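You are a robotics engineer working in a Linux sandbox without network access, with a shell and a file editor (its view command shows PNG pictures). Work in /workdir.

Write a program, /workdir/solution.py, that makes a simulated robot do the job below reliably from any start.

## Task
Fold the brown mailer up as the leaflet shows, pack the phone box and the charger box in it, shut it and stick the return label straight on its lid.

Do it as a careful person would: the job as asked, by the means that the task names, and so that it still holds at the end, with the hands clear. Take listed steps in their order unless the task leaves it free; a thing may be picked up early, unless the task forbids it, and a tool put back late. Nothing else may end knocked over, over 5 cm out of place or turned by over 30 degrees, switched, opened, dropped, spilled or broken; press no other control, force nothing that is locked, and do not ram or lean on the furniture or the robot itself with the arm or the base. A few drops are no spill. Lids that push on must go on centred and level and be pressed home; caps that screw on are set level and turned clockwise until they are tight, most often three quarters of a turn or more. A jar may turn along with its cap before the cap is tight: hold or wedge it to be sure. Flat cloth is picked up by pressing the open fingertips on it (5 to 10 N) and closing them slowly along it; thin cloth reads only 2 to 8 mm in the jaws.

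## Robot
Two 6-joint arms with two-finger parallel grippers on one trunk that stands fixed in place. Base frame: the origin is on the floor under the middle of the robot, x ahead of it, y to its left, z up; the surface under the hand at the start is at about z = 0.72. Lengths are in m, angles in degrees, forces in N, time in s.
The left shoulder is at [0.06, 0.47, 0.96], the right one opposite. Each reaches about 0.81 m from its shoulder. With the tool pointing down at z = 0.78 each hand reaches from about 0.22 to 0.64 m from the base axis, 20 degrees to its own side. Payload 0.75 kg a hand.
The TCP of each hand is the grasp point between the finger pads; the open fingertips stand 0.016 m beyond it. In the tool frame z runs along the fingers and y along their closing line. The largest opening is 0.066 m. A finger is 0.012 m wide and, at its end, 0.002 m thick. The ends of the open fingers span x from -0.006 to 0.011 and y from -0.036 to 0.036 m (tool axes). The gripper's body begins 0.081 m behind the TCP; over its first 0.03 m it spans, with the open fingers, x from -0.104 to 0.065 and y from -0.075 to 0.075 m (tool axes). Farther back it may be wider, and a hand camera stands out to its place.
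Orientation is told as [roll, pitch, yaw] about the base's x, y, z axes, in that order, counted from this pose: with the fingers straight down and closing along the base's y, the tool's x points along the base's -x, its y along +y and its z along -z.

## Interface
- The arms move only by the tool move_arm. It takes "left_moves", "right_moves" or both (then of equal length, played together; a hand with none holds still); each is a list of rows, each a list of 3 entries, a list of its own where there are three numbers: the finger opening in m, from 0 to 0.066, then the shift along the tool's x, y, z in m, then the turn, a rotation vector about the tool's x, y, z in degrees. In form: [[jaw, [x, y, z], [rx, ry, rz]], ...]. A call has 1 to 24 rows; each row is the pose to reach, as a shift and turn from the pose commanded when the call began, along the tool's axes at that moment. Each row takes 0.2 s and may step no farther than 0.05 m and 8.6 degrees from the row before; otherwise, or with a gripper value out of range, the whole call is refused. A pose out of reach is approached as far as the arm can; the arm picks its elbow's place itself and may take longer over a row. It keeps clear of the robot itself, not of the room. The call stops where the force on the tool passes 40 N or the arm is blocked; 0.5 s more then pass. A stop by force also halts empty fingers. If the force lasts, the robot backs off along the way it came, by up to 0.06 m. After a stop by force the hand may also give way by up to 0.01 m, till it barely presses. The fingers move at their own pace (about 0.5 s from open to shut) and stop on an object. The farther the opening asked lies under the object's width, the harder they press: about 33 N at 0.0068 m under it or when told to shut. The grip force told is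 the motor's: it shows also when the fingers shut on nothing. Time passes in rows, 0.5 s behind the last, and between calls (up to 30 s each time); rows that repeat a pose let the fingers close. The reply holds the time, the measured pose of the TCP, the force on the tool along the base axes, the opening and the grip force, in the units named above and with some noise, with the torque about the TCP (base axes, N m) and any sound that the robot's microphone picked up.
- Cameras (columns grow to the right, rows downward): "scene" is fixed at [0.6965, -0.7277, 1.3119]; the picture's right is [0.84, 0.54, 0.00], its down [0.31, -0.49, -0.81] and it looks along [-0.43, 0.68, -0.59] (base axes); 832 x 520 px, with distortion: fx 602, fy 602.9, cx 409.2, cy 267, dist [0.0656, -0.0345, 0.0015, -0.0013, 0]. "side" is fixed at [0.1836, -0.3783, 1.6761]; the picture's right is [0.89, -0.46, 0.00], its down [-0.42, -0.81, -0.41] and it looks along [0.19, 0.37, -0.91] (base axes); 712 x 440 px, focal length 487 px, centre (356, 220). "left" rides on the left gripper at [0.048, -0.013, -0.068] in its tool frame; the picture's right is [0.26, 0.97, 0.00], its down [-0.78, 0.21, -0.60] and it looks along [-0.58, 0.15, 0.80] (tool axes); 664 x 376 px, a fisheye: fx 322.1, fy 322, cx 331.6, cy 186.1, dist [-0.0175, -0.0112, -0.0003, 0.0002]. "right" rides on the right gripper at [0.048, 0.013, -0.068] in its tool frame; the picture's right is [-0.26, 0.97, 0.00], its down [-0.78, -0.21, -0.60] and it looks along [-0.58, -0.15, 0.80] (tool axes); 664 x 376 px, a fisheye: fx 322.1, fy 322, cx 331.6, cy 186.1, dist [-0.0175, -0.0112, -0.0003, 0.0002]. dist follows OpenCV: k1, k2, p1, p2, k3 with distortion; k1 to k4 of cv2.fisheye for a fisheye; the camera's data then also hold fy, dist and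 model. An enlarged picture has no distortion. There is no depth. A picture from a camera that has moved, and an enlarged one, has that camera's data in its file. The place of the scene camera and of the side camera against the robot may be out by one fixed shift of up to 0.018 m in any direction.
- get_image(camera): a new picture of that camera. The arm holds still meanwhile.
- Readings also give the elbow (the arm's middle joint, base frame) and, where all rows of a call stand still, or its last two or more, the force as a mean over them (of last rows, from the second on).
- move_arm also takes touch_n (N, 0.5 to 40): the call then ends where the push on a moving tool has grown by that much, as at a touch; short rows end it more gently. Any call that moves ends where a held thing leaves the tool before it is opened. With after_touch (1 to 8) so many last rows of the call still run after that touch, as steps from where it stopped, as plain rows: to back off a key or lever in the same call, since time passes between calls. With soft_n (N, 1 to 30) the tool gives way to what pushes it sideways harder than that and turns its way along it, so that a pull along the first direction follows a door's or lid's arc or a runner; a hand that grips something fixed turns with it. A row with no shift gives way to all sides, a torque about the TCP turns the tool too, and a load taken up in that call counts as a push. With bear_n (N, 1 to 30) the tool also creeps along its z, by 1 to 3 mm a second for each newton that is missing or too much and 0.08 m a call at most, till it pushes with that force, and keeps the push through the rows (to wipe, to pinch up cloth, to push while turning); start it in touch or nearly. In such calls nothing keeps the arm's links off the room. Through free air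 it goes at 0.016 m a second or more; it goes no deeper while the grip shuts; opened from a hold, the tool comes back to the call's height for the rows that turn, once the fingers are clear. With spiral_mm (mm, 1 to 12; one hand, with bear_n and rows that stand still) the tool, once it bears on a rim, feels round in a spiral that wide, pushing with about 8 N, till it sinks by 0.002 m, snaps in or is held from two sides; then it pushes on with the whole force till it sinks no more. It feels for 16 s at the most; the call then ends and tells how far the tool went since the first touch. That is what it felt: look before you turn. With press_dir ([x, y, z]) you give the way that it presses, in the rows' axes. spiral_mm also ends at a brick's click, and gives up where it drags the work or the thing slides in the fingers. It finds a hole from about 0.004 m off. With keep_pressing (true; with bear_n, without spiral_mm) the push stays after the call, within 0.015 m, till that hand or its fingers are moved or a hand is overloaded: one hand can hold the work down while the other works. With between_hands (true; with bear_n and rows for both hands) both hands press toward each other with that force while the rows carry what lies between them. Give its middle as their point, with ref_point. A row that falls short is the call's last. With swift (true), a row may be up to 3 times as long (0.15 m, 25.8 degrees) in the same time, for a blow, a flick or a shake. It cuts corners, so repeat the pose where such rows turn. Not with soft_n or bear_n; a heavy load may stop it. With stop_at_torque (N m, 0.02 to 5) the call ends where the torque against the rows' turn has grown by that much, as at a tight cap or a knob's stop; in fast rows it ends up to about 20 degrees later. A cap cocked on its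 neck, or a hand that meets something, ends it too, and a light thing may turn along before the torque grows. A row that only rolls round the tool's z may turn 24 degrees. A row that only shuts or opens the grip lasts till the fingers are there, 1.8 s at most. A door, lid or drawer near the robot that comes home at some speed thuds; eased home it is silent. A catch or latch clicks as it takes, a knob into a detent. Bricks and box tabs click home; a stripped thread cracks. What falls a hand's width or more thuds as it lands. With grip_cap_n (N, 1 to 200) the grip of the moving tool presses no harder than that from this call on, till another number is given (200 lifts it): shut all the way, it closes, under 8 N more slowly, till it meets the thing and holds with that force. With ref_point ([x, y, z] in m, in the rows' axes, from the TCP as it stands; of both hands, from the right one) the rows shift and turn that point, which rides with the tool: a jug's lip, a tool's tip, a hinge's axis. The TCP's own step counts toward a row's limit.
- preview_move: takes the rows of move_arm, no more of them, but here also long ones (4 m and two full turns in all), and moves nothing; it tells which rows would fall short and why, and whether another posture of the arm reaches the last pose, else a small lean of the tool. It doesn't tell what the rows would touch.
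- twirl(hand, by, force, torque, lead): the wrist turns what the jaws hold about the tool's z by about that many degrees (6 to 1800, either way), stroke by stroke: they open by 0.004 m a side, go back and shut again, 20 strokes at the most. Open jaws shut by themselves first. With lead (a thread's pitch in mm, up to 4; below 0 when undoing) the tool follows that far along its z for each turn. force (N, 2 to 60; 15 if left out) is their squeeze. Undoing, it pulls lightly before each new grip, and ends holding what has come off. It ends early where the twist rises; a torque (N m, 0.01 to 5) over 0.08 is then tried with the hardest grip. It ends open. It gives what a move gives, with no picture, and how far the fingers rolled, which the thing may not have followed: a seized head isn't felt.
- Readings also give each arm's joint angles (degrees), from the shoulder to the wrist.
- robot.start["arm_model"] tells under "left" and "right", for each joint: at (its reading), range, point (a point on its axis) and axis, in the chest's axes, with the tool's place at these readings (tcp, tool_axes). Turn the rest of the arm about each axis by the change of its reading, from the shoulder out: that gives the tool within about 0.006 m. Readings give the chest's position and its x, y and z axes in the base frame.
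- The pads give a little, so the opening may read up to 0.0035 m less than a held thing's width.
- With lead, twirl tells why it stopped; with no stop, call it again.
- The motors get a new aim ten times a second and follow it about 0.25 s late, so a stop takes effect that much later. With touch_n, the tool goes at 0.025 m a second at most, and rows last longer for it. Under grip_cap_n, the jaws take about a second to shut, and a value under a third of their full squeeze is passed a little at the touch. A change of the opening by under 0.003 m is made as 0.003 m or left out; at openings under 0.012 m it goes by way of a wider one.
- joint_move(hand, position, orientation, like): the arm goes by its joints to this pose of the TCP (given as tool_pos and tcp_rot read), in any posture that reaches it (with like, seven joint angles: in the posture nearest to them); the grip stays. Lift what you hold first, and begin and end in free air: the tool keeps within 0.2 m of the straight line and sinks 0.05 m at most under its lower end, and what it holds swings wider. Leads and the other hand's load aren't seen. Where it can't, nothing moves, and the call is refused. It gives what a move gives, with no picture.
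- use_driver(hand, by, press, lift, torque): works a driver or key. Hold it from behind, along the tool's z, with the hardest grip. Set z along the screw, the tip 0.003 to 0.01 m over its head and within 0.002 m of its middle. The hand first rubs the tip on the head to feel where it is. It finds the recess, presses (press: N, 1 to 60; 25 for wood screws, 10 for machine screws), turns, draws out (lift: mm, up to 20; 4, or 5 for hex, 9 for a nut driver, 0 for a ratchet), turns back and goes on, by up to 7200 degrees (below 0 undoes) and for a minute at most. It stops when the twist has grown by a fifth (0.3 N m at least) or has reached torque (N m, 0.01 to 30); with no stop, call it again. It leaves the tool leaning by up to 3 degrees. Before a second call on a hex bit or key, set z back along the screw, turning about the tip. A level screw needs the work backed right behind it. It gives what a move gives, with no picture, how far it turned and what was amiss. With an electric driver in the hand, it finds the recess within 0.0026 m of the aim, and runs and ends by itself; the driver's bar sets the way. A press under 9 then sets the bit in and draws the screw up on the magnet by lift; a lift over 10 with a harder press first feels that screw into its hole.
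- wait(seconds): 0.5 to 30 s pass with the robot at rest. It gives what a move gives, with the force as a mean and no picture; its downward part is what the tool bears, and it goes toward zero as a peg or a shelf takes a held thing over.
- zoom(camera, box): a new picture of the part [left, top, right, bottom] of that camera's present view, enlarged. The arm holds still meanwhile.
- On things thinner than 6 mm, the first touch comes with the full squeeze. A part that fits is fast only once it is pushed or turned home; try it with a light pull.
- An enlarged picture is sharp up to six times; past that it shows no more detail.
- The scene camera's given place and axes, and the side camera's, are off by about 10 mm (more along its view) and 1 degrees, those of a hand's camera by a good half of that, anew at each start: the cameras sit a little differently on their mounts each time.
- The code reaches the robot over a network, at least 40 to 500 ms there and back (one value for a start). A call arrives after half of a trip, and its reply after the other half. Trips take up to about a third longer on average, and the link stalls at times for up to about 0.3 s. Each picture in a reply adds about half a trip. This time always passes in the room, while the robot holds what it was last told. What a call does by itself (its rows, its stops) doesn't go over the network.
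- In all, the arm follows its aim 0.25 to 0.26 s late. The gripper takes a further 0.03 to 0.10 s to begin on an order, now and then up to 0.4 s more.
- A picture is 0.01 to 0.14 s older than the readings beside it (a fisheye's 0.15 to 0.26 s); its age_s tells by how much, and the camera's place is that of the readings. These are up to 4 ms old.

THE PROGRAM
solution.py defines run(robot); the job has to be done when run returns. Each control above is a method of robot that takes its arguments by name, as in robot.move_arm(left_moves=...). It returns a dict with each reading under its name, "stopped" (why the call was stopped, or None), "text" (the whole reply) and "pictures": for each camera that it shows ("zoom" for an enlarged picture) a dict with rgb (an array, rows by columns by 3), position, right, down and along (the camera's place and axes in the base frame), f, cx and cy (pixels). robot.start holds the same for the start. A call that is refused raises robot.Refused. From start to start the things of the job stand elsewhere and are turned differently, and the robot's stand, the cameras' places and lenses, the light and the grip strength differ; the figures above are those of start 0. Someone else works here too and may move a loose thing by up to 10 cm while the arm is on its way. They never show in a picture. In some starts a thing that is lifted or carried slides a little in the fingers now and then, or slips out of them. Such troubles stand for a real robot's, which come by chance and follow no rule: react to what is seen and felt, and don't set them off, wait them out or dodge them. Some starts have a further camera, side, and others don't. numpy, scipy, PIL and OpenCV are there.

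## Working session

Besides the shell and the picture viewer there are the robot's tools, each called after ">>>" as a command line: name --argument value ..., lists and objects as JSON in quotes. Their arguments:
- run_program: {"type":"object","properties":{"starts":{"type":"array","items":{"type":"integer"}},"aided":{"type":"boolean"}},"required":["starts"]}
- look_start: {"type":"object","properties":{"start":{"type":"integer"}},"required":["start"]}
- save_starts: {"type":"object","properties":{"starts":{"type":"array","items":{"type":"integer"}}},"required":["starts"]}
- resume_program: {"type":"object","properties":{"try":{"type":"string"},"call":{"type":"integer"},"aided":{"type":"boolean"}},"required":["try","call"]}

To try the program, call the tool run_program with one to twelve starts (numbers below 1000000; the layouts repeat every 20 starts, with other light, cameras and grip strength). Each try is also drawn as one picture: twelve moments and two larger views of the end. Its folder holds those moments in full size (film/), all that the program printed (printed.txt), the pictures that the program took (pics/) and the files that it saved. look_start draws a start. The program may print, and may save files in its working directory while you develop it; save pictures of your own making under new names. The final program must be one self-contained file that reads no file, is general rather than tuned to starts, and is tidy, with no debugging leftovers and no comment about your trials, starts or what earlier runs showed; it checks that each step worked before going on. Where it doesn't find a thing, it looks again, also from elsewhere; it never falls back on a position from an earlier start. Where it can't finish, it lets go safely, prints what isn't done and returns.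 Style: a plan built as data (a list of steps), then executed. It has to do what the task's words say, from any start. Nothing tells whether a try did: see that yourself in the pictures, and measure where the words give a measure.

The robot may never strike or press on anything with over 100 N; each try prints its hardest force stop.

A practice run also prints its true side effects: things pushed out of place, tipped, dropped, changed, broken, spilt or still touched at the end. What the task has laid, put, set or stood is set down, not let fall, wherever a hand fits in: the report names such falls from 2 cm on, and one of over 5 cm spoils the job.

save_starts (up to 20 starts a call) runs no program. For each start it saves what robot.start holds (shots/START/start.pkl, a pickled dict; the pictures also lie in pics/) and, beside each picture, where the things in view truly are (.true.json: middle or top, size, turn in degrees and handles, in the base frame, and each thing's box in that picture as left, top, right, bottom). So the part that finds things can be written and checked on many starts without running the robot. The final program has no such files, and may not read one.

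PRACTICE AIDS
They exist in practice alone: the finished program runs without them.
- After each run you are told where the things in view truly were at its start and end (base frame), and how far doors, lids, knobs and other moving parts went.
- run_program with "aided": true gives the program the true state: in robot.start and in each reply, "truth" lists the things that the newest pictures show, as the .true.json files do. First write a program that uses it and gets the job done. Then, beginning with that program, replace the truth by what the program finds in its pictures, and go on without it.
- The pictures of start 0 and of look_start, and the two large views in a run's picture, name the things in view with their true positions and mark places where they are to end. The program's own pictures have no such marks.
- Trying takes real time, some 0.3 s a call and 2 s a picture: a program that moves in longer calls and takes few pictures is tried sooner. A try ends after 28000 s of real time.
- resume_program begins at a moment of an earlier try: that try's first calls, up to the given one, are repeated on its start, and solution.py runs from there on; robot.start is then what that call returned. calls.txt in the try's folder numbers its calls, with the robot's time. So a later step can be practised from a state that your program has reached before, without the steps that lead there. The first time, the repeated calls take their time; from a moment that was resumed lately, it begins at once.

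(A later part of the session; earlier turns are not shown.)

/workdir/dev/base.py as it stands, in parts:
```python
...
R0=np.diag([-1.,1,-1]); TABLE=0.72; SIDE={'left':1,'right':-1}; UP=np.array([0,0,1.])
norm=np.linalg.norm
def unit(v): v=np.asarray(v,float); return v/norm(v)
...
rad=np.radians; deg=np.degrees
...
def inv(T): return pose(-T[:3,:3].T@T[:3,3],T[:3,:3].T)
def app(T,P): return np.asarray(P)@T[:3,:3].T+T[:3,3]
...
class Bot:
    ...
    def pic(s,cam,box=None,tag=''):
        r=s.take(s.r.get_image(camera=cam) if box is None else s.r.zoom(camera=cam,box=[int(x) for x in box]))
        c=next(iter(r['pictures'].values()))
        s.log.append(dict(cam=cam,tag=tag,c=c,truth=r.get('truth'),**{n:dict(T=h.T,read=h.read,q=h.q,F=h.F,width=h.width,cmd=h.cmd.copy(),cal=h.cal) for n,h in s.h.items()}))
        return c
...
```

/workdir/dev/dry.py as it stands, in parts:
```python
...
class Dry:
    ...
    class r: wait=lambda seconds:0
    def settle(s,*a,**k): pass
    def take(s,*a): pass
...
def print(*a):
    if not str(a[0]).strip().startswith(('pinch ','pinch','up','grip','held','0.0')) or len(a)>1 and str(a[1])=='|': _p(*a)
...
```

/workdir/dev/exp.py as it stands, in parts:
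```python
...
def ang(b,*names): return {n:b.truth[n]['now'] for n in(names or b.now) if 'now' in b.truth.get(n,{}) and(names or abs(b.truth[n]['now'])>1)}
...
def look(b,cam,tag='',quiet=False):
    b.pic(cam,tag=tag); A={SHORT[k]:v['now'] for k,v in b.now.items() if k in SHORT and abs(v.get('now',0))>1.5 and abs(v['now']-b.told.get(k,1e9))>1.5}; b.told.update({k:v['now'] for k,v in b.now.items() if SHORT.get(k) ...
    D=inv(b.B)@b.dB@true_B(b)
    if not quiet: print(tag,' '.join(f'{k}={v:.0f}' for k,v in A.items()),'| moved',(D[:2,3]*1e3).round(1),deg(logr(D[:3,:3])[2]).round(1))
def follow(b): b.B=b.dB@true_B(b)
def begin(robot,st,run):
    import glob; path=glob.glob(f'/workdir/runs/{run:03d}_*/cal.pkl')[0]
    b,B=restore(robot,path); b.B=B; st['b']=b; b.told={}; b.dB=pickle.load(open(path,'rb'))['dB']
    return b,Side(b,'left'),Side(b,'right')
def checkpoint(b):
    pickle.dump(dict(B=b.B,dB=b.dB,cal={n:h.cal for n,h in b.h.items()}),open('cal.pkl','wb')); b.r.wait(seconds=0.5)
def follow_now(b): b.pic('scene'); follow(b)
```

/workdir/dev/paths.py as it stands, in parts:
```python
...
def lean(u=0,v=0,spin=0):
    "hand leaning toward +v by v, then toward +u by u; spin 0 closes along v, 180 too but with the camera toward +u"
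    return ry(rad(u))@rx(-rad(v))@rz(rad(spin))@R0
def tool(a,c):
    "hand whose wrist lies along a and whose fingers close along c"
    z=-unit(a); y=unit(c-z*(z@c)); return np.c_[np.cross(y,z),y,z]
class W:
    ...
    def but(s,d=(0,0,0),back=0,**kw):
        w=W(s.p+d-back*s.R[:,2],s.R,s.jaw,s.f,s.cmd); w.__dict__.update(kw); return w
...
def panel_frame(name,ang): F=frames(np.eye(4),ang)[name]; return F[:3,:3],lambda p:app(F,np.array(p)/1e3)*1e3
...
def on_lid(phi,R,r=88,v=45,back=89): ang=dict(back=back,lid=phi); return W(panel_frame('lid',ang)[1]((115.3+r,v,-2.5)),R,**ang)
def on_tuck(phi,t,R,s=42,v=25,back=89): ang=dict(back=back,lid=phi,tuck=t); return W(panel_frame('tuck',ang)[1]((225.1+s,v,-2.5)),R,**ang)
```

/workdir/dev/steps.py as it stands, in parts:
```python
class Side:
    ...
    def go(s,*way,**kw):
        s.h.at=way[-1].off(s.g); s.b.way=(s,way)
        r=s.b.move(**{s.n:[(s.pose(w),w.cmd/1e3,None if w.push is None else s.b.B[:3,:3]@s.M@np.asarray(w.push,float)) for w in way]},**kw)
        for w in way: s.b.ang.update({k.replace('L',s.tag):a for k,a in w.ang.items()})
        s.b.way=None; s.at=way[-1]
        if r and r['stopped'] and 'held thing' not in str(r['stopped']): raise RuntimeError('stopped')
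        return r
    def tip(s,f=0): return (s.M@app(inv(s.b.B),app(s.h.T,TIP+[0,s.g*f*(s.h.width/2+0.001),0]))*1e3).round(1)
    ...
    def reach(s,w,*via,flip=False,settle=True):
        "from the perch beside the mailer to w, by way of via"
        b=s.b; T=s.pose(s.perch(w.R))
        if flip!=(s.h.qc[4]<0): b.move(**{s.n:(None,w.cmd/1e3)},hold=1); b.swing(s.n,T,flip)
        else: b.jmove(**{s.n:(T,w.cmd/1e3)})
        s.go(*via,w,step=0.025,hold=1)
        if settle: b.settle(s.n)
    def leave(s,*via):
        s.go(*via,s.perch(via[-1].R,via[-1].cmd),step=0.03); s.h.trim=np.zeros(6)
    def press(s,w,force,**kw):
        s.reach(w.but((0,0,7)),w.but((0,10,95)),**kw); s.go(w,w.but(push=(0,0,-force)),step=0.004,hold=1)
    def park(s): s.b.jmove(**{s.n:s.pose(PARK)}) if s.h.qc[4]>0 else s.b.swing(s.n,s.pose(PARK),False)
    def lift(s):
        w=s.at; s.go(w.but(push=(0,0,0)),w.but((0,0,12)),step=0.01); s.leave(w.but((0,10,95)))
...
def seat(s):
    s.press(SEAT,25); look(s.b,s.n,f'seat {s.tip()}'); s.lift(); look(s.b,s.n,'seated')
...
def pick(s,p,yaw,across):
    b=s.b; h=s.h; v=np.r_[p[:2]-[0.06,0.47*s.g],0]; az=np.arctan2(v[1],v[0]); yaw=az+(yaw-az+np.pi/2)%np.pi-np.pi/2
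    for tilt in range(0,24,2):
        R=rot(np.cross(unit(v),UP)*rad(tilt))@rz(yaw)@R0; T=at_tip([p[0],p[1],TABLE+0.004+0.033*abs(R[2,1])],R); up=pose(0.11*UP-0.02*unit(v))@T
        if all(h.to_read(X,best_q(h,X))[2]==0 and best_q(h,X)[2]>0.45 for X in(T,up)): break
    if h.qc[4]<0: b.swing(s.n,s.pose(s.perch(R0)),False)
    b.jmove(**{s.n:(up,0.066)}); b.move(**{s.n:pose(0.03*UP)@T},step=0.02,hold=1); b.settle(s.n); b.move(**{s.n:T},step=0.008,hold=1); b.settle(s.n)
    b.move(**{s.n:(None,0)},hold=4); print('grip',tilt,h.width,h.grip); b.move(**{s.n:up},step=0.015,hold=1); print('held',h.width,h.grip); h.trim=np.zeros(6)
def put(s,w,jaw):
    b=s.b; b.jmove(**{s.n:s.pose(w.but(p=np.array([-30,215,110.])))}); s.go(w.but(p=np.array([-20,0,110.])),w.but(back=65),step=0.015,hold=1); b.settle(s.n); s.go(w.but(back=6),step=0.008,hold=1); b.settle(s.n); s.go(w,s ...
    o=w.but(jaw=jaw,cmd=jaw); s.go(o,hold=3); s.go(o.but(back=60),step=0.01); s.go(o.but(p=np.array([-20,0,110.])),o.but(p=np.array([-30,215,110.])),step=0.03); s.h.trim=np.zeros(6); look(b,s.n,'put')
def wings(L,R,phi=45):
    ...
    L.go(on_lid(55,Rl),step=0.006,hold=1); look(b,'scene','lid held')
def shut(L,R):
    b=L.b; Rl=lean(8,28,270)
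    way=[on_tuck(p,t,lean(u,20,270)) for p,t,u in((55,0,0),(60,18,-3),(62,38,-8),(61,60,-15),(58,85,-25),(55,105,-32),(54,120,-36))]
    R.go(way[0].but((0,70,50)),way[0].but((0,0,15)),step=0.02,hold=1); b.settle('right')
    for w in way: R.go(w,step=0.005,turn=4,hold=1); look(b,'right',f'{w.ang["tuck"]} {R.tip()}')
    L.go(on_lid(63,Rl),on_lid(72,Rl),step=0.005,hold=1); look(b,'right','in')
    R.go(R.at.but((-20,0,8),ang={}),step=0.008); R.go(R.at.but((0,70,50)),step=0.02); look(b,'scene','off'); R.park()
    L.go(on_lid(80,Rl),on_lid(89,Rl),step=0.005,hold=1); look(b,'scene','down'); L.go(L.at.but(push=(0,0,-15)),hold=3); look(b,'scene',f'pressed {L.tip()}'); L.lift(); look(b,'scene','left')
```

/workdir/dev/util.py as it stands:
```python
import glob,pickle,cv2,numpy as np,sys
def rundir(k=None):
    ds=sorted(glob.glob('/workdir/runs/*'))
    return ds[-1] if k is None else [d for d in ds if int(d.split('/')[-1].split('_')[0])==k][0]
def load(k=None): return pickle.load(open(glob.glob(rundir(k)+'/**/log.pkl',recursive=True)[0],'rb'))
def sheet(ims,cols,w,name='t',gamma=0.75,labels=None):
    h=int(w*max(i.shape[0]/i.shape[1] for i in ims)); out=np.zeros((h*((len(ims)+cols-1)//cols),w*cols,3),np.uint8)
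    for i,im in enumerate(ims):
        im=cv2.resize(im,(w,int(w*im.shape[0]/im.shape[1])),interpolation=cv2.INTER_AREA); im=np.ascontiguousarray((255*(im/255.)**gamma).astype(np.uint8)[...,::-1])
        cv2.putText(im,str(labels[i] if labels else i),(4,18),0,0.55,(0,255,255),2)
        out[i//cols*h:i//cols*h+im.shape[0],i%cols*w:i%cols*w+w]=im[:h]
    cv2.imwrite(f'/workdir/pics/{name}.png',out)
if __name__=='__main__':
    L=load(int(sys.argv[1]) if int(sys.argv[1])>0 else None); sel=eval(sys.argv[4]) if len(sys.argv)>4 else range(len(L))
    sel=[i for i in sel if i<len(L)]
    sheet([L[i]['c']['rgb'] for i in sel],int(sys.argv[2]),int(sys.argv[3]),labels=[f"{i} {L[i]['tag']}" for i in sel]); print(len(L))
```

```bash
cd /workdir/dev; python3 - <<'E'
s=open('/workdir/dev/steps.py').read()
s=s.replace("(58,85,-25),(55,105,-32),(54,120,-36)","(58,85,-23),(55,105,-30),(54,120,-32)")
open('/workdir/dev/steps.py','w').write(s)
E
cat > e8.py <<'E'
@guard
def run(robot,st):
    b,L,R=begin(robot,st,47); follow_now(b)
    seat(R); R.park(); follow_now(b)
    for n,w,jaw in(('phone box',W((8,0,10),lean(-12,0,270),58,0,0),63),('charger box',W((-3,0,25),lean(-5,0,270),40,0,0),48)):
        for k in range(3):
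            b.pic('side'); b.pic('scene'); t=b.truth[n]; pick(L,np.array(t['centre']),rad(t['yaw']),58)
            if L.h.width>0.03: break
        put(L,w,jaw); b.pic('side'); follow(b); print(app(inv(b.B),b.truth[n]['centre']),b.truth[n]['yaw'],b.truth[n]['tilt'])
    checkpoint(b); print('call',b.last['time'])
    wings(L,R); shut(L,R); look(b,'side','end'); b.r.wait(seconds=10); look(b,'side','end')
E
./mk.sh base.py model.py calib.py exp.py paths.py steps.py e8.py
```

```text
(no output)
```

>>> resume_program --try "047_start16" --call 333 --aided true

```text
start 16: the program ran to its end; ended at 938 s after 117 calls; force stops 0; side effects: none; picture: runs/049_start16/film.png
truly, at the start (base frame, m): brown mailer middle [0.332, 0.109, 0.721], turned -75.0 degrees; phone box middle [0.606, 0.345, 0.729], turned 110.0 degrees; brown mailer inside top [0.336, 0.11, 0.723], turned -75.0 degrees; charger box middle [0.371, 0.387, 0.729], turned 49.0 degrees; return label middle [0.522, -0.174, 0.795], turned -90.0 degrees; brown mailer right outer wall middle [0.364, -0.015, 0.721], turned to -0.0 degrees (shut 90.0, open 0.0); brown mailer right wall top middle [0.373, -0.046, 0.721], turned to 0.0 degrees (shut 90.0, open 0.0); brown mailer right inner wall middle [0.381, -0.078, 0.721], turned to 0.0 degrees (shut 90.0, open 0.0); brown mailer right front ear middle [0.28, -0.028, 0.721], turned to -0.0 degrees (shut 90.0, open 0.0); brown mailer right back ear middle [0.444, 0.015, 0.721], turned to 0.0 degrees (shut 90.0, open 0.0); brown mailer front wall middle [0.249, 0.088, 0.721], turned to 0.0 degrees (shut 90.0, open 0.0); brown mailer left inner wall middle [0.283, 0.296, 0.721], turned to 0.0 degrees (shut 90.0, open 0.0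); brown mailer back wall middle [0.415, 0.131, 0.721], turned to -0.0 degrees (shut 90.0, open 0.0); brown mailer left wall top middle [0.291, 0.265, 0.721], turned to 0.0 degrees (shut 90.0, open 0.0); brown mailer left outer wall middle [0.3, 0.233, 0.721], turned to -0.0 degrees (shut 90.0, open 0.0); brown mailer left back ear middle [0.384, 0.247, 0.721], turned to 0.0 degrees (shut 90.0, open 0.0)
truly, at the end (base frame, m): brown mailer middle [0.364, 0.042, 0.721], turned -84.0 degrees; phone box middle [0.376, 0.049, 0.732], turned 95.0 degrees; brown mailer inside top [0.368, 0.043, 0.723], turned -84.0 degrees; charger box middle [0.36, 0.045, 0.75], turned -85.0 degrees; return label middle [0.488, -0.178, 0.751], turned -90.0 degrees; brown mailer left wall top middle [0.355, 0.137, 0.781], turned to 81.2 degrees (shut 90.0, open 0.0); brown mailer left lid wing middle [0.351, 0.129, 0.782], turned to 88.3 degrees (shut 90.0, open 0.0); brown mailer left outer wall middle [0.354, 0.14, 0.751], turned to 89.6 degrees (shut 90.0, open 0.0); brown mailer tuck flap middle [0.294, 0.036, 0.833], turned to -0.3 degrees (shut 90.0, open 0.0); brown mailer lid middle [0.368, 0.043, 0.802], turned to 66.0 degrees (shut 90.0, open 0.0); blue battery cover middle [0.325, -0.31, 0.724], turned -90.0 degrees; silver charging socket middle [0.405, -0.305, 0.722], turned -90.0 degrees; brown mailer front wall middle [0.308, 0.037, 0.751], turned to 89.5 degrees (shut 90.0, open 0.0); brown mailer right wall top middle [0.373, -0.052, 0.78], turned to 91.8 degrees (shut 90.0, open 0.0); brown mailer right lid wing middle [0.368, -0.045, 0.782], turned to 88.3 degrees (shut 90.0, open 0.0); brown mailer back wall middle [0.42, 0.048, 0.751], turned to 91.3 degrees (shut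 90.0, open 0.0)
truly, parts that move: brown mailer right outer wall turns from 90 (shut) to 0 (open) degrees: -0 at the start, -0 to 89.6 on the way, 89.5 at the end; brown mailer right wall top turns from 90 (shut) to 0 (open) degrees: 0 at the start, 0 to 93 on the way, 91.8 at the end; brown mailer right inner wall turns from 90 (shut) to 0 (open) degrees: 0 at the start, 0 to 100.8 on the way, 87.6 at the end; brown mailer right front ear turns from 90 (shut) to 0 (open) degrees: -0 at the start, -0 to 89.5 on the way, 89.5 at the end; brown mailer right back ear turns from 90 (shut) to 0 (open) degrees: 0 at the start, 0 to 89.5 on the way, 89.5 at the end; brown mailer front wall turns from 90 (shut) to 0 (open) degrees: 0 at the start, 0 to 89.5 on the way, 89.5 at the end; brown mailer left inner wall turns from 90 (shut) to 0 (open) degrees: 0 at the start, 0 to 98.8 on the way, 98 at the end; brown mailer back wall turns from 90 (shut) to 0 (open) degrees: -0 at the start, -0 to 91.3 on the way, 91.3 at the end
  heard 730.6 click, click
seat [-24.5  90.2  60.5] topR=93 front_earR=90 innerR=87 outerR=90 back_earR=90 front=89 back=89 topL=80 | moved [-0.  0.] -1.0
seated outerL=90 front_earL=90 innerL=99 | moved [-0.1 -1. ] -1.0
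grip 0 0.0573 33.2
held 0.0573 32.6
down [ 7.9 -0.1 10.3] lid=-6 | moved [-1.  0.] 1.0
put  | moved [-5.   1.2] 1.0
[0.0109 0.0018 0.0109] 92.0 0
grip 0 0.0389 32.7
held 0.0389 32.6
down [-3.3 -0.4 26.6] lid=-3 | moved [ 0.9 -1.1] 0.0
put  | moved [ 3.9 -1.2] 1.0
[-0.0052  0.0008  0.0289] -86.0 0
call 837.7
0.0019 0.0019
gripped back_earL=90 | moved [ 1.9 -1.1] 1.0
folded wingL=96 wingR=96 | moved [ 3.  -0.2] -0.0
leant lid=42 | moved [4.1 1.7] -0.0
lid held wingL=88 lid=50 wingR=88 back=91 | moved [0.1 2. ] 2.0
0 [-64.9  23.1 153.8] tuck=2 | moved [0.1 2. ] 2.0
18 [-75.9  23.8 131.6] lid=60 | moved [0.1 2. ] 2.0
38 [-80.3  22.2 115.9] lid=66 | moved [0.1 2. ] 2.0
60 [-78.1  21.9  99.6] lid=73 | moved [0.1 2. ] 2.0
85 [-65.7  22.   89.9] lid=76 | moved [1.1 1.9] 2.0
105 [-52.7  21.7  89.3]  | moved [1.2 2.9] 2.0
120 [-43.7  19.9  87.5]  | moved [9.3 3.4] 2.0
in  | moved [9.3 3.4] 2.0
off lid=72 | moved [5.1 1.6] 1.0
down lid=88 | moved [5.1 1.6] 1.0
pressed [-28.4  45.4  65.8]  | moved [5.1 1.6] 1.0
left lid=66 | moved [4.1 1.7] 2.0
end  | moved [4.1 1.7] 2.0
end  | moved [4.1 1.7] 2.0
```

```bash
cd /workdir/dev; cat >> paths.py <<'E'
HOLD_WALL=W((-15,95.5,61.5),lean(0,30))
def tuck_stroke():
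    keys=((66,0,0),(78,0,0),(88,0,0),(88,20,0),(87,40,0),(85,58,-3),(80,74,-8),(71,88,-12),(61,102,-15),(55,113,-18),(58,118,-22),(63,116,-24),(69,111,-24))
    return [on_tuck(p,t,lean(u,15),s=29,v=-10).but((-4,0,0),ang=dict(lid=p,tuck=t)) for p,t,u in keys]
E
python3 - <<'E'
s=open('/workdir/dev/steps.py').read()
s=s[:s.index("def shut(L,R)")]
s+='''def shut(L,R):
    b=L.b; Rl=lean(0,15); way=tuck_stroke(); R.press(HOLD_WALL,18)
    L.reach(way[0].but((0,0,15)),way[0].but((0,60,50)))
    for w in way: L.go(w,step=0.005,turn=4,hold=1); look(b,'left',f'{w.ang["lid"]} {w.ang["tuck"]} {(L.tip()-w.p).round()}')
    L.go(L.at.but((-15,0,4),ang={}),step=0.006); L.go(L.at.but((-5,0,50)),step=0.02); look(b,'scene','off')
    L.go(on_lid(66,Rl,v=0).but((0,0,15),ang={}),step=0.02); L.go(on_lid(70,Rl,v=0),on_lid(80,Rl,v=0),on_lid(89,Rl,v=0),step=0.005,hold=1); look(b,'scene','down')
    L.go(L.at.but(push=(0,0,-15)),hold=3); look(b,'scene',f'pressed {L.tip()}'); L.lift(); R.lift(); look(b,'scene','left')
'''
open('/workdir/dev/steps.py','w').write(s)
E
python3 dry.py "
b.ang.update(TRAY,lid=66,wingL=88,wingR=88); shut(L,R)"; tail -1 ../runs/049_start16/calls.txt; grep -n "837" ../runs/049_start16/calls.txt
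cat > e8.py <<'E'
@guard
def run(robot,st):
    b,L,R=begin(robot,st,49); follow_now(b)
    shut(L,R); look(b,'side','end'); b.r.wait(seconds=10); look(b,'side','end')
E
./mk.sh base.py model.py calib.py exp.py paths.py steps.py e8.py
```

```text
shut:111 | l eye/PLATFORM 0
-- t 51
450 937.5 s get_image
393:393 837.7 s move_arm
```

>>> resume_program --try "049_start16" --call 450 --aided true

```text
start 16: the program ran to its end; ended at 1022 s after 52 calls; force stops 0; side effects: none; picture: runs/050_start16/film.png
truly, at the start (base frame, m): brown mailer middle [0.332, 0.109, 0.721], turned -75.0 degrees; phone box middle [0.606, 0.345, 0.729], turned 110.0 degrees; brown mailer inside top [0.336, 0.11, 0.723], turned -75.0 degrees; charger box middle [0.371, 0.387, 0.729], turned 49.0 degrees; return label middle [0.522, -0.174, 0.795], turned -90.0 degrees; brown mailer right outer wall middle [0.364, -0.015, 0.721], turned to -0.0 degrees (shut 90.0, open 0.0); brown mailer right wall top middle [0.373, -0.046, 0.721], turned to 0.0 degrees (shut 90.0, open 0.0); brown mailer right inner wall middle [0.381, -0.078, 0.721], turned to 0.0 degrees (shut 90.0, open 0.0); brown mailer right front ear middle [0.28, -0.028, 0.721], turned to -0.0 degrees (shut 90.0, open 0.0); brown mailer right back ear middle [0.444, 0.015, 0.721], turned to 0.0 degrees (shut 90.0, open 0.0); brown mailer front wall middle [0.249, 0.088, 0.721], turned to 0.0 degrees (shut 90.0, open 0.0); brown mailer left inner wall middle [0.283, 0.296, 0.721], turned to 0.0 degrees (shut 90.0, open 0.0); brown mailer back wall middle [0.415, 0.131, 0.721], turned to -0.0 degrees (shut 90.0, open 0.0); brown mailer left wall top middle [0.291, 0.265, 0.721], turned to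 0.0 degrees (shut 90.0, open 0.0); brown mailer left outer wall middle [0.3, 0.233, 0.721], turned to -0.0 degrees (shut 90.0, open 0.0); brown mailer left back ear middle [0.384, 0.247, 0.721], turned to 0.0 degrees (shut 90.0, open 0.0)
truly, at the end (base frame, m): brown mailer middle [0.362, 0.042, 0.721], turned -85.0 degrees; charger box middle [0.359, 0.043, 0.75], turned -84.0 degrees; return label middle [0.488, -0.178, 0.751], turned -90.0 degrees; brown mailer left wall top middle [0.353, 0.136, 0.781], turned to 81.1 degrees (shut 90.0, open 0.0); brown mailer right wall top middle [0.371, -0.053, 0.78], turned to 92.2 degrees (shut 90.0, open 0.0); brown mailer right lid wing middle [0.366, -0.046, 0.781], turned to 88.2 degrees (shut 90.0, open 0.0); brown mailer left outer wall middle [0.353, 0.14, 0.751], turned to 89.6 degrees (shut 90.0, open 0.0); brown mailer right outer wall middle [0.372, -0.056, 0.751], turned to 89.5 degrees (shut 90.0, open 0.0); brown mailer tuck flap middle [0.291, 0.035, 0.829], turned to 5.6 degrees (shut 90.0, open 0.0); brown mailer lid middle [0.367, 0.042, 0.801], turned to 66.9 degrees (shut 90.0, open 0.0); blue battery cover middle [0.325, -0.31, 0.724], turned -90.0 degrees; silver charging socket middle [0.405, -0.305, 0.722], turned -90.0 degrees; brown mailer front wall middle [0.306, 0.036, 0.751], turned to 90.5 degrees (shut 90.0, open 0.0); brown mailer back wall middle [0.418, 0.047, 0.751], turned to 91.3 degrees (shut 90.0, open 0.0); label feeder middle [0.565, -0.174, 0.757], turned -90.0 degrees; red earpiece middle [0.405, -0.355, 0.722], turned -90.0 degrees
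truly, parts that move: brown mailer right outer wall turns from 90 (shut) to 0 (open) degrees: -0 at the start, -0 to 89.6 on the way, 89.5 at the end; brown mailer right wall top turns from 90 (shut) to 0 (open) degrees: 0 at the start, 0 to 93 on the way, 92.2 at the end; brown mailer right inner wall turns from 90 (shut) to 0 (open) degrees: 0 at the start, 0 to 100.8 on the way, 87.3 at the end; brown mailer right front ear turns from 90 (shut) to 0 (open) degrees: -0 at the start, -0 to 89.5 on the way, 89.5 at the end; brown mailer right back ear turns from 90 (shut) to 0 (open) degrees: 0 at the start, 0 to 89.5 on the way, 89.5 at the end; brown mailer front wall turns from 90 (shut) to 0 (open) degrees: 0 at the start, 0 to 90.6 on the way, 90.5 at the end; brown mailer left inner wall turns from 90 (shut) to 0 (open) degrees: 0 at the start, 0 to 98.8 on the way, 98.2 at the end; brown mailer back wall turns from 90 (shut) to 0 (open) degrees: -0 at the start, -0 to 91.3 on the way, 91.3 at the end
66 0 [-1. -0.  0.] topR=92 wingR=88 outerR=90 lid=65 front=90 back=91 topL=81 innerL=98 | moved [-0.1 -1. ] -0.0
78 0 [ 1. -1.  2.] tuck=2 lid=75 | moved [-0.1 -1. ] -0.0
88 0 [ 1. -2.  3.] lid=84 outerL=90 | moved [-0.1 -1. ] -0.0
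88 20 [-1. -2.  3.] tuck=4 innerR=87 lid=88 | moved [-0.1 -1. ] -0.0
87 40 [-4. -2.  6.] tuck=14 | moved [-0.1 -1. ] -0.0
85 58 [-8. -3.  6.] tuck=22 | moved [-0.1 -1. ] -0.0
80 74 [-10.  -4.   4.] tuck=12 | moved [-0.1 -1. ] -0.0
71 88 [-4. -1. -0.] tuck=9 lid=84 | moved [-0.1 -1. ] -0.0
61 102 [-3. -0. -1.] lid=77 | moved [-0.1 -1. ] -0.0
55 113 [-2. -0. -1.] lid=74 | moved [-0.1 -1. ] -0.0
58 118 [-3. -2.  2.]  | moved [-0.1 -1. ] -0.0
63 116 [-1. -2.  2.] lid=79 | moved [-0.1 -1. ] -0.0
69 111 [ 0. -2.  3.] lid=84 | moved [-0.1 -1. ] -0.0
off lid=68 | moved [-0.1 -1. ] -0.0
down lid=86 | moved [-0.1 -1. ] -0.0
pressed [-32.   -0.4  64. ] lid=88 tuck=6 | moved [-0.1 -1. ] -0.0
left lid=67 | moved [-0.  0.] -0.0
end  | moved [-0.  0.] -0.0
end  | moved [-0.  0.] -0.0
```

```bash
cd /workdir/dev; python3 util.py 50 3 660 "[3,4,5,6,7,8,9,14,16]"; python3 - <<'E'
import pickle,numpy as np
L=pickle.load(open('/workdir/runs/050_start16/log.pkl','rb'))
for l in L[1:14]: print(l['tag'],l['left']['F'],((l['left']['read']-l['left']['cmd'])[:3,3]*1e3).round(1))
E
```

```text
20
66 0 [-1. -0.  0.] [0.8 0.1 2.3] [ 3.   3.1 -0.9]
78 0 [ 1. -1.  2.] [ 0.8 -0.6  3.9] [5.1 2.1 1. ]
88 0 [ 1. -2.  3.] [ 1.3 -2.2  3.3] [5.3 1.6 1.8]
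88 20 [-1. -2.  3.] [0.9 0.5 4.4] [3.6 1.2 2. ]
87 40 [-4. -2.  6.] [-5.6 10.  11.4] [-5.8  4.6  0.7]
85 58 [-8. -3.  6.] [-2.3  4.4 11.2] [-3.5 -0.2  4.5]
80 74 [-10.  -4.   4.] [ 0.8 -5.7  0.5] [-7.2  1.5 -9.2]
71 88 [-4. -1. -0.] [ 3.1 -4.7 -2.5] [ -0.6   4.3 -12.9]
61 102 [-3. -0. -1.] [ 0.6  0.6 -2.6] [ -1.9   9.9 -18.6]
55 113 [-2. -0. -1.] [ 0.9  0.4 -4.3] [ -0.9  10.  -19. ]
58 118 [-3. -2.  2.] [ 1.  -1.   3.3] [2.3 1.8 0.9]
63 116 [-1. -2.  2.] [ 0.9 -1.   3.3] [4.2 1.7 1.6]
69 111 [ 0. -2.  3.] [ 1.6 -2.1  2.8] [5.6 2.1 2.2]
```

View /workdir/pics/t.png

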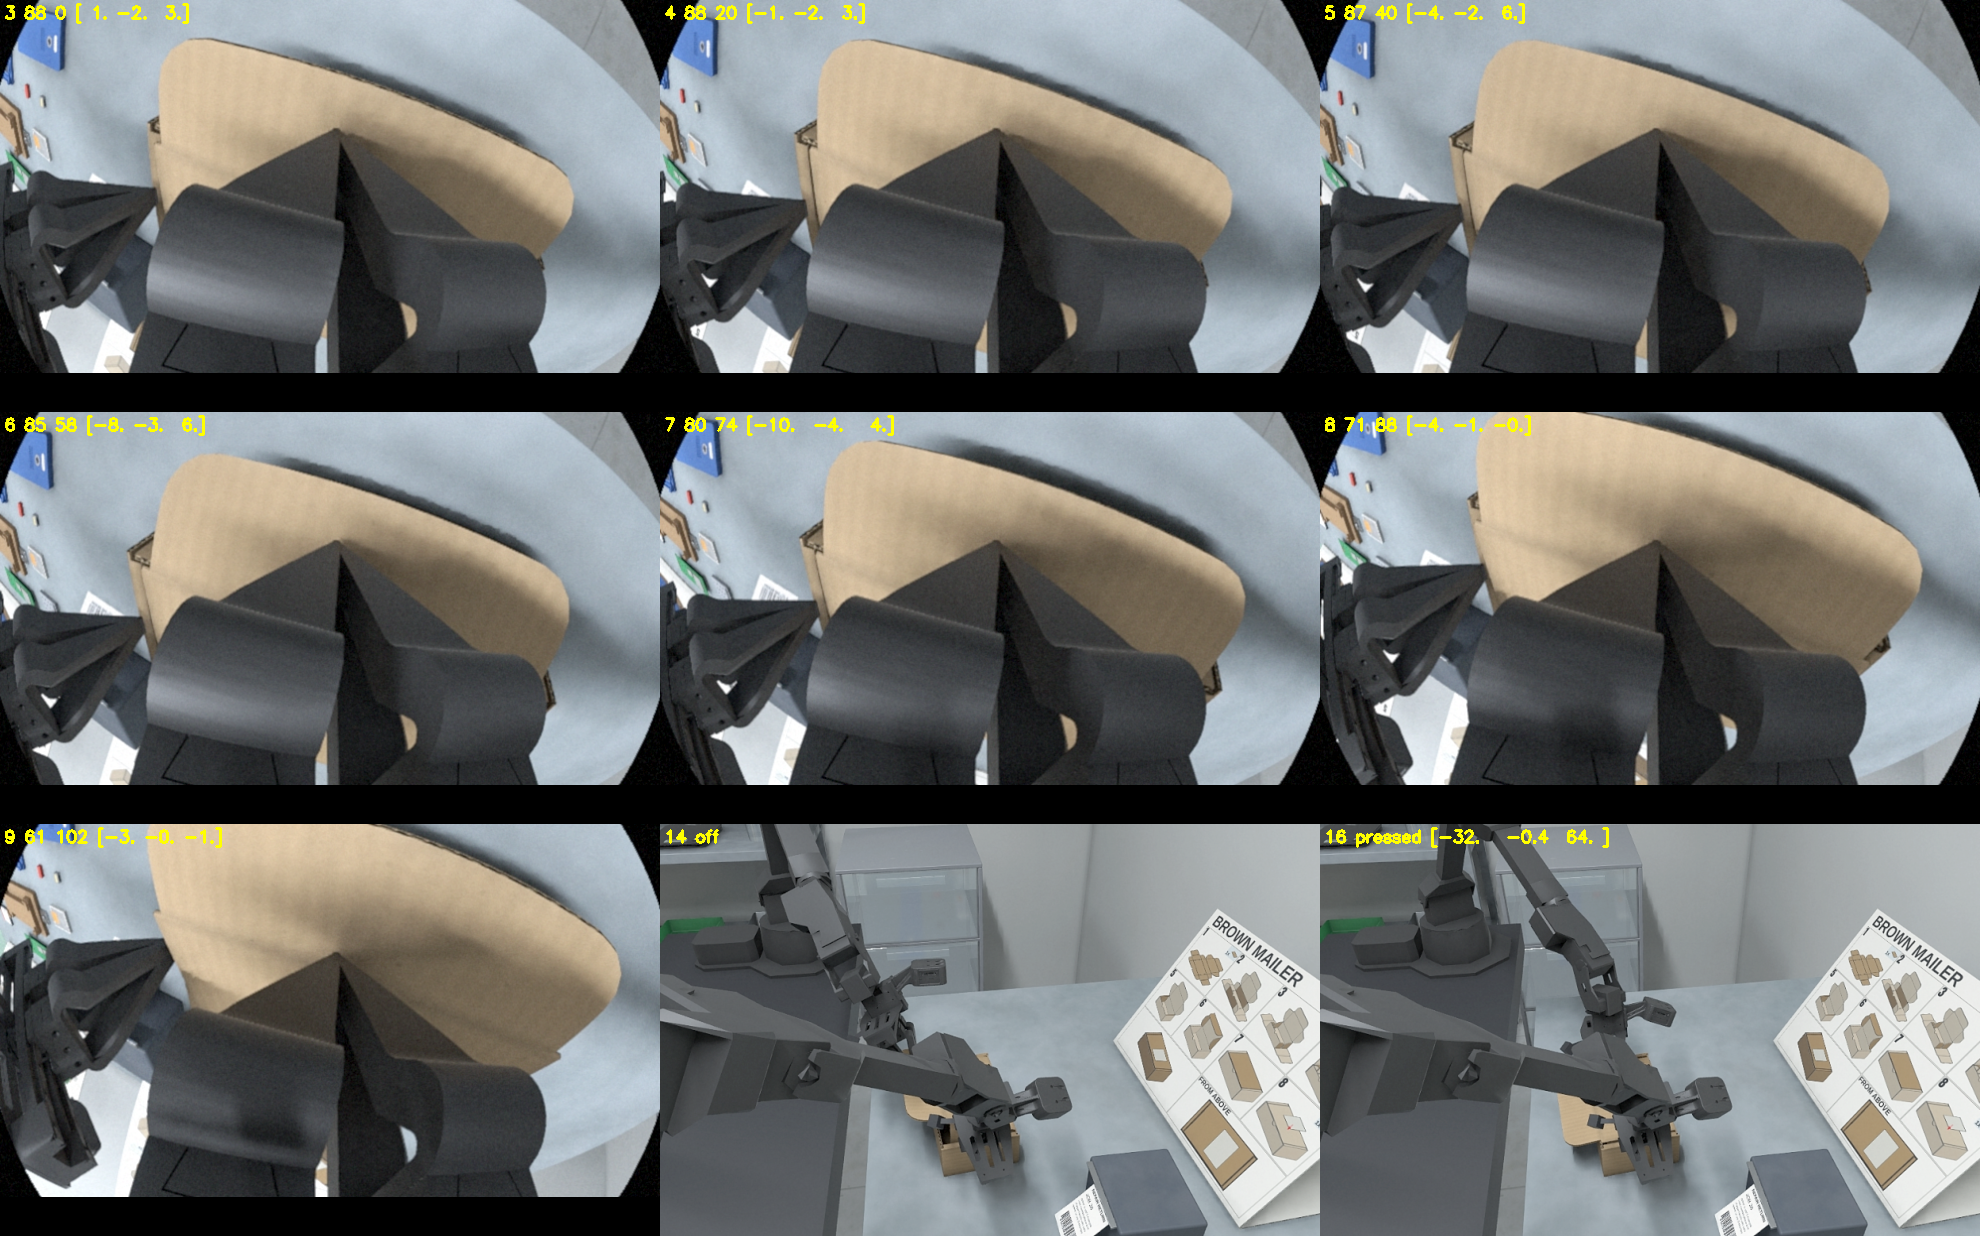

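```bash
cd /workdir/dev; python3 - <<'E'
s=open('/workdir/dev/paths.py').read()
s=s[:s.index("def tuck_stroke")]
s=s.replace("back=89","back=91")
s+='''def tuck_grip(phi,t,jaw=3,cmd=0):
    ang=dict(back=91,lid=phi,tuck=t); R,loc=panel_frame('tuck',ang); return W(loc((225.1+28,72,0)),R@tool((0,1,0),UP),jaw,0,cmd,**ang)
def tuck_stroke():
    keys=((50,52,0,-4),(54,70,0,-6),(55,88,-5,-8),(54,104,-12,-10),(53,122,-20,-10),(60,122,-24,-6),(66,119,-26,-4),(72,112,-26,0))
    return [on_tuck(p,t,lean(u,15),s=33,v=-10).but((-4,0,0),ang=dict(lid=p,tuck=t)) for p,t,u,f in keys]
'''
open('/workdir/dev/paths.py','w').write(s)
s=open('/workdir/dev/steps.py').read()
s=s.replace("""; R.press(HOLD_WALL,18)
    L.reach(way[0]""","""
    L.reach(way[0]""")
s+='''def crease(L,R,phi=65):
    b=L.b; R.press(HOLD_WALL,18); w=tuck_grip(phi,0,44,44)
    L.reach(w,w.but((0,0,25),back=70),w.but(back=30),flip=True); L.go(tuck_grip(phi,0),hold=5); look(b,'left',f'grip {L.h.width}')
    for p,t in((58,20),(51,42),(46,65),(44,85),(44,104)): L.go(tuck_grip(p,t),step=0.006,turn=5,hold=1); look(b,'left',f'{p} {t} {L.h.width} {(L.tip()-L.at.p).round()}')
    b.take(b.r.wait(seconds=8)); L.go(tuck_grip(46,80),tuck_grip(48,62),step=0.006,turn=5); w=tuck_grip(48,62,14,14); L.go(w,hold=3); L.go(w.but(back=25),step=0.008); L.leave(w.but((0,0,25),back=70)); look(b,'scene','creased')
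'''
open('/workdir/dev/steps.py','w').write(s)
E
python3 dry.py "
b.ang.update(TRAY,lid=66,wingL=88,wingR=88); crease(L,R); print(deg(L.h.q).round()); shut(L,R)"; tail -1 ../runs/050_start16/calls.txt
cat > e8.py <<'E'
@guard
def run(robot,st):
    b,L,R=begin(robot,st,49); follow_now(b)
    crease(L,R); shut(L,R); look(b,'side','end'); b.r.wait(seconds=10); look(b,'side','end'); checkpoint(b)
E
./mk.sh base.py model.py calib.py exp.py paths.py steps.py e8.py
```

```text
[  4.  39. 137. -86. -90.  73.]
shut:110 | l eye/PLATFORM 0
shut:111 | l eye/PLATFORM 0
-- t 63
502 1022.0 s get_image
```

>>> resume_program --try "049_start16" --call 450 --aided true

```text
start 16: the program ran to its end; ended at 1050 s after 65 calls; force stops 0; side effects: none; picture: runs/051_start16/film.png
truly, at the start (base frame, m): brown mailer middle [0.332, 0.109, 0.721], turned -75.0 degrees; phone box middle [0.606, 0.345, 0.729], turned 110.0 degrees; brown mailer inside top [0.336, 0.11, 0.723], turned -75.0 degrees; charger box middle [0.371, 0.387, 0.729], turned 49.0 degrees; return label middle [0.522, -0.174, 0.795], turned -90.0 degrees; brown mailer right outer wall middle [0.364, -0.015, 0.721], turned to -0.0 degrees (shut 90.0, open 0.0); brown mailer right wall top middle [0.373, -0.046, 0.721], turned to 0.0 degrees (shut 90.0, open 0.0); brown mailer right inner wall middle [0.381, -0.078, 0.721], turned to 0.0 degrees (shut 90.0, open 0.0); brown mailer right front ear middle [0.28, -0.028, 0.721], turned to -0.0 degrees (shut 90.0, open 0.0); brown mailer right back ear middle [0.444, 0.015, 0.721], turned to 0.0 degrees (shut 90.0, open 0.0); brown mailer front wall middle [0.249, 0.088, 0.721], turned to 0.0 degrees (shut 90.0, open 0.0); brown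 mailer left inner wall middle [0.283, 0.296, 0.721], turned to 0.0 degrees (shut 90.0, open 0.0); brown mailer back wall middle [0.415, 0.131, 0.721], turned to -0.0 degrees (shut 90.0, open 0.0); brown mailer left wall top middle [0.291, 0.265, 0.721], turned to 0.0 degrees (shut 90.0, open 0.0); brown mailer left outer wall middle [0.3, 0.233, 0.721], turned to -0.0 degrees (shut 90.0, open 0.0); brown mailer left back ear middle [0.384, 0.247, 0.721], turned to 0.0 degrees (shut 90.0, open 0.0)
truly, at the end (base frame, m): brown mailer middle [0.367, 0.045, 0.721], turned -85.0 degrees; phone box middle [0.378, 0.049, 0.732], turned 95.0 degrees; brown mailer inside top [0.371, 0.045, 0.723], turned -85.0 degrees; charger box middle [0.363, 0.045, 0.75], turned -84.0 degrees; return label middle [0.488, -0.178, 0.751], turned -90.0 degrees; brown mailer left lid wing middle [0.384, 0.146, 0.829], turned to 52.8 degrees (shut 90.0, open 0.0); brown mailer right lid wing middle [0.401, -0.052, 0.829], turned to 55.9 degrees (shut 90.0, open 0.0); brown mailer left wall top middle [0.359, 0.139, 0.781], turned to 81.0 degrees (shut 90.0, open 0.0); brown mailer right wall top middle [0.375, -0.05, 0.78], turned to 92.0 degrees (shut 90.0, open 0.0); brown mailer left outer wall middle [0.359, 0.143, 0.751], turned to 89.6 degrees (shut 90.0, open 0.0); brown mailer left inner wall middle [0.359, 0.136, 0.753], turned to 98.2 degrees (shut 90.0, open 0.0); brown mailer right outer wall middle [0.376, -0.054, 0.751], turned to 89.5 degrees (shut 90.0, open 0.0); brown mailer right inner wall middle [0.375, -0.047, 0.751], turned to 87.3 degrees (shut 90.0, open 0.0); brown mailer left back ear middle [0.391, 0.142, 0.75], turned to 89.5 degrees (shut 90.0, open 0.0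); brown mailer tuck flap middle [0.368, 0.045, 0.885], turned to 74.3 degrees (shut 90.0, open 0.0); brown mailer lid middle [0.41, 0.048, 0.833], turned to 17.8 degrees (shut 90.0, open 0.0)
truly, parts that move: brown mailer right outer wall turns from 90 (shut) to 0 (open) degrees: -0 at the start, -0 to 89.7 on the way, 89.5 at the end; brown mailer right wall top turns from 90 (shut) to 0 (open) degrees: 0 at the start, 0 to 92.2 on the way, 92 at the end; brown mailer right inner wall turns from 90 (shut) to 0 (open) degrees: 0 at the start, 0 to 87.3 on the way, 87.3 at the end; brown mailer right front ear turns from 90 (shut) to 0 (open) degrees: -0 at the start, -0 to -0 on the way, -0 at the end; brown mailer right back ear turns from 90 (shut) to 0 (open) degrees: 0 at the start, 0 to 0 on the way, 0 at the end; brown mailer front wall turns from 90 (shut) to 0 (open) degrees: 0 at the start, 0 to 89.6 on the way, 89.5 at the end; brown mailer left inner wall turns from 90 (shut) to 0 (open) degrees: 0 at the start, 0 to 98.3 on the way, 98.2 at the end; brown mailer back wall turns from 90 (shut) to 0 (open) degrees: -0 at the start, -0 to 91.3 on the way, 88.4 at the end
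grip 0.0019 topR=92 wingR=88 outerR=90 innerR=87 wingL=88 topL=81 lid=66 outerL=90 front=90 back=91 | moved [-0.2 -2. ] -0.0
58 20 0.0019 [-3. -0. -2.] tuck=13 lid=63 | moved [-0.2 -2. ] -0.0
51 42 0.0021 [-6. -1. -4.] front_earL=90 tuck=32 innerL=98 lid=58 | moved [-0.2 -2. ] -0.0
46 65 0.0019 [-6. -1. -2.] tuck=56 lid=54 | moved [-0.2 -2. ] -0.0
44 85 0.0019 [-7. -0. -4.] tuck=75 back=90 | moved [ 0.8 -2.1] -0.0
44 104 0.0019 [-6. -0. -4.] tuck=95 | moved [ 1.8 -2.2] -1.0
creased tuck=56 | moved [ 1.7 -3.2] -1.0
50 52 [-0.  0.  0.]  | moved [ 1.7 -3.2] -1.0
54 70 [-2. -1.  1.] tuck=62 lid=57 | moved [ 1.7 -3.2] -1.0
55 88 [-5. -2.  1.] tuck=74 lid=58 | moved [ 1.7 -3.2] -1.0
54 104 [-10.  -2.  -1.] tuck=82 | moved [ 1.7 -3.2] -1.0
53 122 [-10.  -3.  -0.] tuck=97 | moved [ 1.7 -3.2] -1.0
60 122 [-9. -5.  2.]  | moved [ 1.7 -3.2] -1.0
66 119 [-8. -3.  1.] tuck=101 lid=60 | moved [ 2.7 -3.3] -1.0
72 112 [-6. -3.  1.] tuck=98 lid=62 | moved [ 2.7 -3.3] -1.0
off tuck=56 lid=50 | moved [ 2.7 -3.3] -1.0
down wingR=81 tuck=128 lid=30 | moved [ 2.7 -3.3] -1.0
pressed [-43.9  11.1  43.8]  | moved [ 2.7 -3.3] -1.0
left wingR=56 tuck=74 lid=18 | moved [5.2 2.6] -0.0
end wingL=53 | moved [5.2 2.6] -0.0
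end  | moved [5.2 2.6] -0.0
```

```bash
cd /workdir/dev; python3 - <<'E'
s=open('/workdir/dev/paths.py').read()
s=s[:s.index("def tuck_stroke")]
s+='''def corner(phi,t,jaw,push,s=30,v=-10):
    "one fingertip on the tuck flap, the other on the lid"
    p=on_tuck(phi,t,R0,s,v).p; a=on_lid(phi,R0,0,v).p; d=unit(on_lid(phi,R0,50,v).p-a); k=(p-a)@d; q=a+d*(k-np.sqrt(jaw**2-norm(p-a)**2+k*k))
    return W(p,lean(-deg(np.arctan2(q[2]-p[2],q[0]-p[0])),12,90),jaw,1,push=(push,0,0),lid=phi,tuck=t)
def tuck_stroke(): return [corner(*k) for k in((50,52,66,0),(53,72,62,1),(55,92,55,2.5),(55,108,48,3.5),(55,120,44,4),(61,119,44,4),(67,115,46,3.5),(72,110,50,3))]
'''
open('/workdir/dev/paths.py','w').write(s)
s=open('/workdir/dev/steps.py').read()
a=s.index("    for w in way: L.go(w,step=0.005,turn=4,hold=1); look(b,'left',f'{w.ang[\"lid\"]}"); e=s.index("    L.go(on_lid(66,Rl,v=0)")
s=s[:a]+'''    for w in way:
        L.go(w,step=0.005,turn=4,hold=1)
        if w is way[4]: print((L.tip(1)-w.p).round()); b.settle('left')
        look(b,'left',f'{w.ang["lid"]} {w.ang["tuck"]} {(L.tip(1)-w.p).round()}')
    L.h.trim=np.zeros(6); L.go(L.at.but((-8,0,3),jaw=66,cmd=66,push=(0,0,0)),step=0.005,hold=1); L.go(L.at.but((0,0,55)),step=0.02); look(b,'scene','off')
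    if b.truth['tuck flap']['now']<80: return
    Rl=lean(0,12,90)
'''+s[e:]
s=s.replace("for p,t in((58,20),(51,42),(46,65),(44,85),(44,104)): L.go(tuck_grip(p,t),step=0.006,turn=5,hold=1); look(b,'left',f'{p} {t} {L.h.width} {(L.tip()-L.at.p).round()}')","L.go(*[tuck_grip(p,t) for p,t in((56,22),(48,45),(42,68),(40,90),(40,110))],step=0.006,turn=5,hold=1); look(b,'left',f'{L.h.width} {(L.tip()-L.at.p).round()}')")
open('/workdir/dev/steps.py','w').write(s)
E
python3 dry.py "
b.truth={'tuck flap':{'now':90}}
for w in tuck_stroke(): print(w.p.round(),deg(np.arcsin(w.R[0,2])).round())
b.ang.update(TRAY,lid=66,wingL=88,wingR=88); crease(L,R); shut(L,R)"; ./mk.sh base.py model.py calib.py exp.py paths.py steps.py e8.py
```

```text
[-60. -10. 125.] -17.0
[-59. -10. 109.] -7.0
[-54. -10.  97.] 2.0
[-46. -10.  93.] 7.0
[-40. -10.  92.] 8.0
[-43. -10.  82.] 15.0
[-47. -10.  71.] 19.0
[-50. -10.  62.] 22.0
[ 0. -0. -0.]
shut:111 | l RANGE [ 70  30 100 -30  30 180] 0
-- t 57
```

```bash
cd /workdir/dev; python3 - <<'E'
s=open('/workdir/dev/paths.py').read()
s=s.replace("s=30,v=-10):\n    \"one","s=28,v=20):\n    \"one").replace(",12,90),jaw,1,push=(push,0,0)",",14,270),jaw,-1,push=(push,0,0)").replace("(72,110,50,3)","(71,111,50,3)")
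open('/workdir/dev/paths.py','w').write(s)
s=open('/workdir/dev/steps.py').read()
s=s.replace("(L.tip(1)-w.p)","(L.tip(-1)-w.p)").replace("Rl=lean(0,12,90)","Rl=lean(0,14,270)").replace("Rl,v=0)","Rl,v=20)")
open('/workdir/dev/steps.py','w').write(s)
E
python3 dry.py "
b.truth={'tuck flap':{'now':90}}
b.ang.update(TRAY,lid=66,wingL=88,wingR=88); crease(L,R); shut(L,R)"; ./mk.sh base.py model.py calib.py exp.py paths.py steps.py e8.py
```

```text
[ 0.  0. -0.]
-- t 57
```

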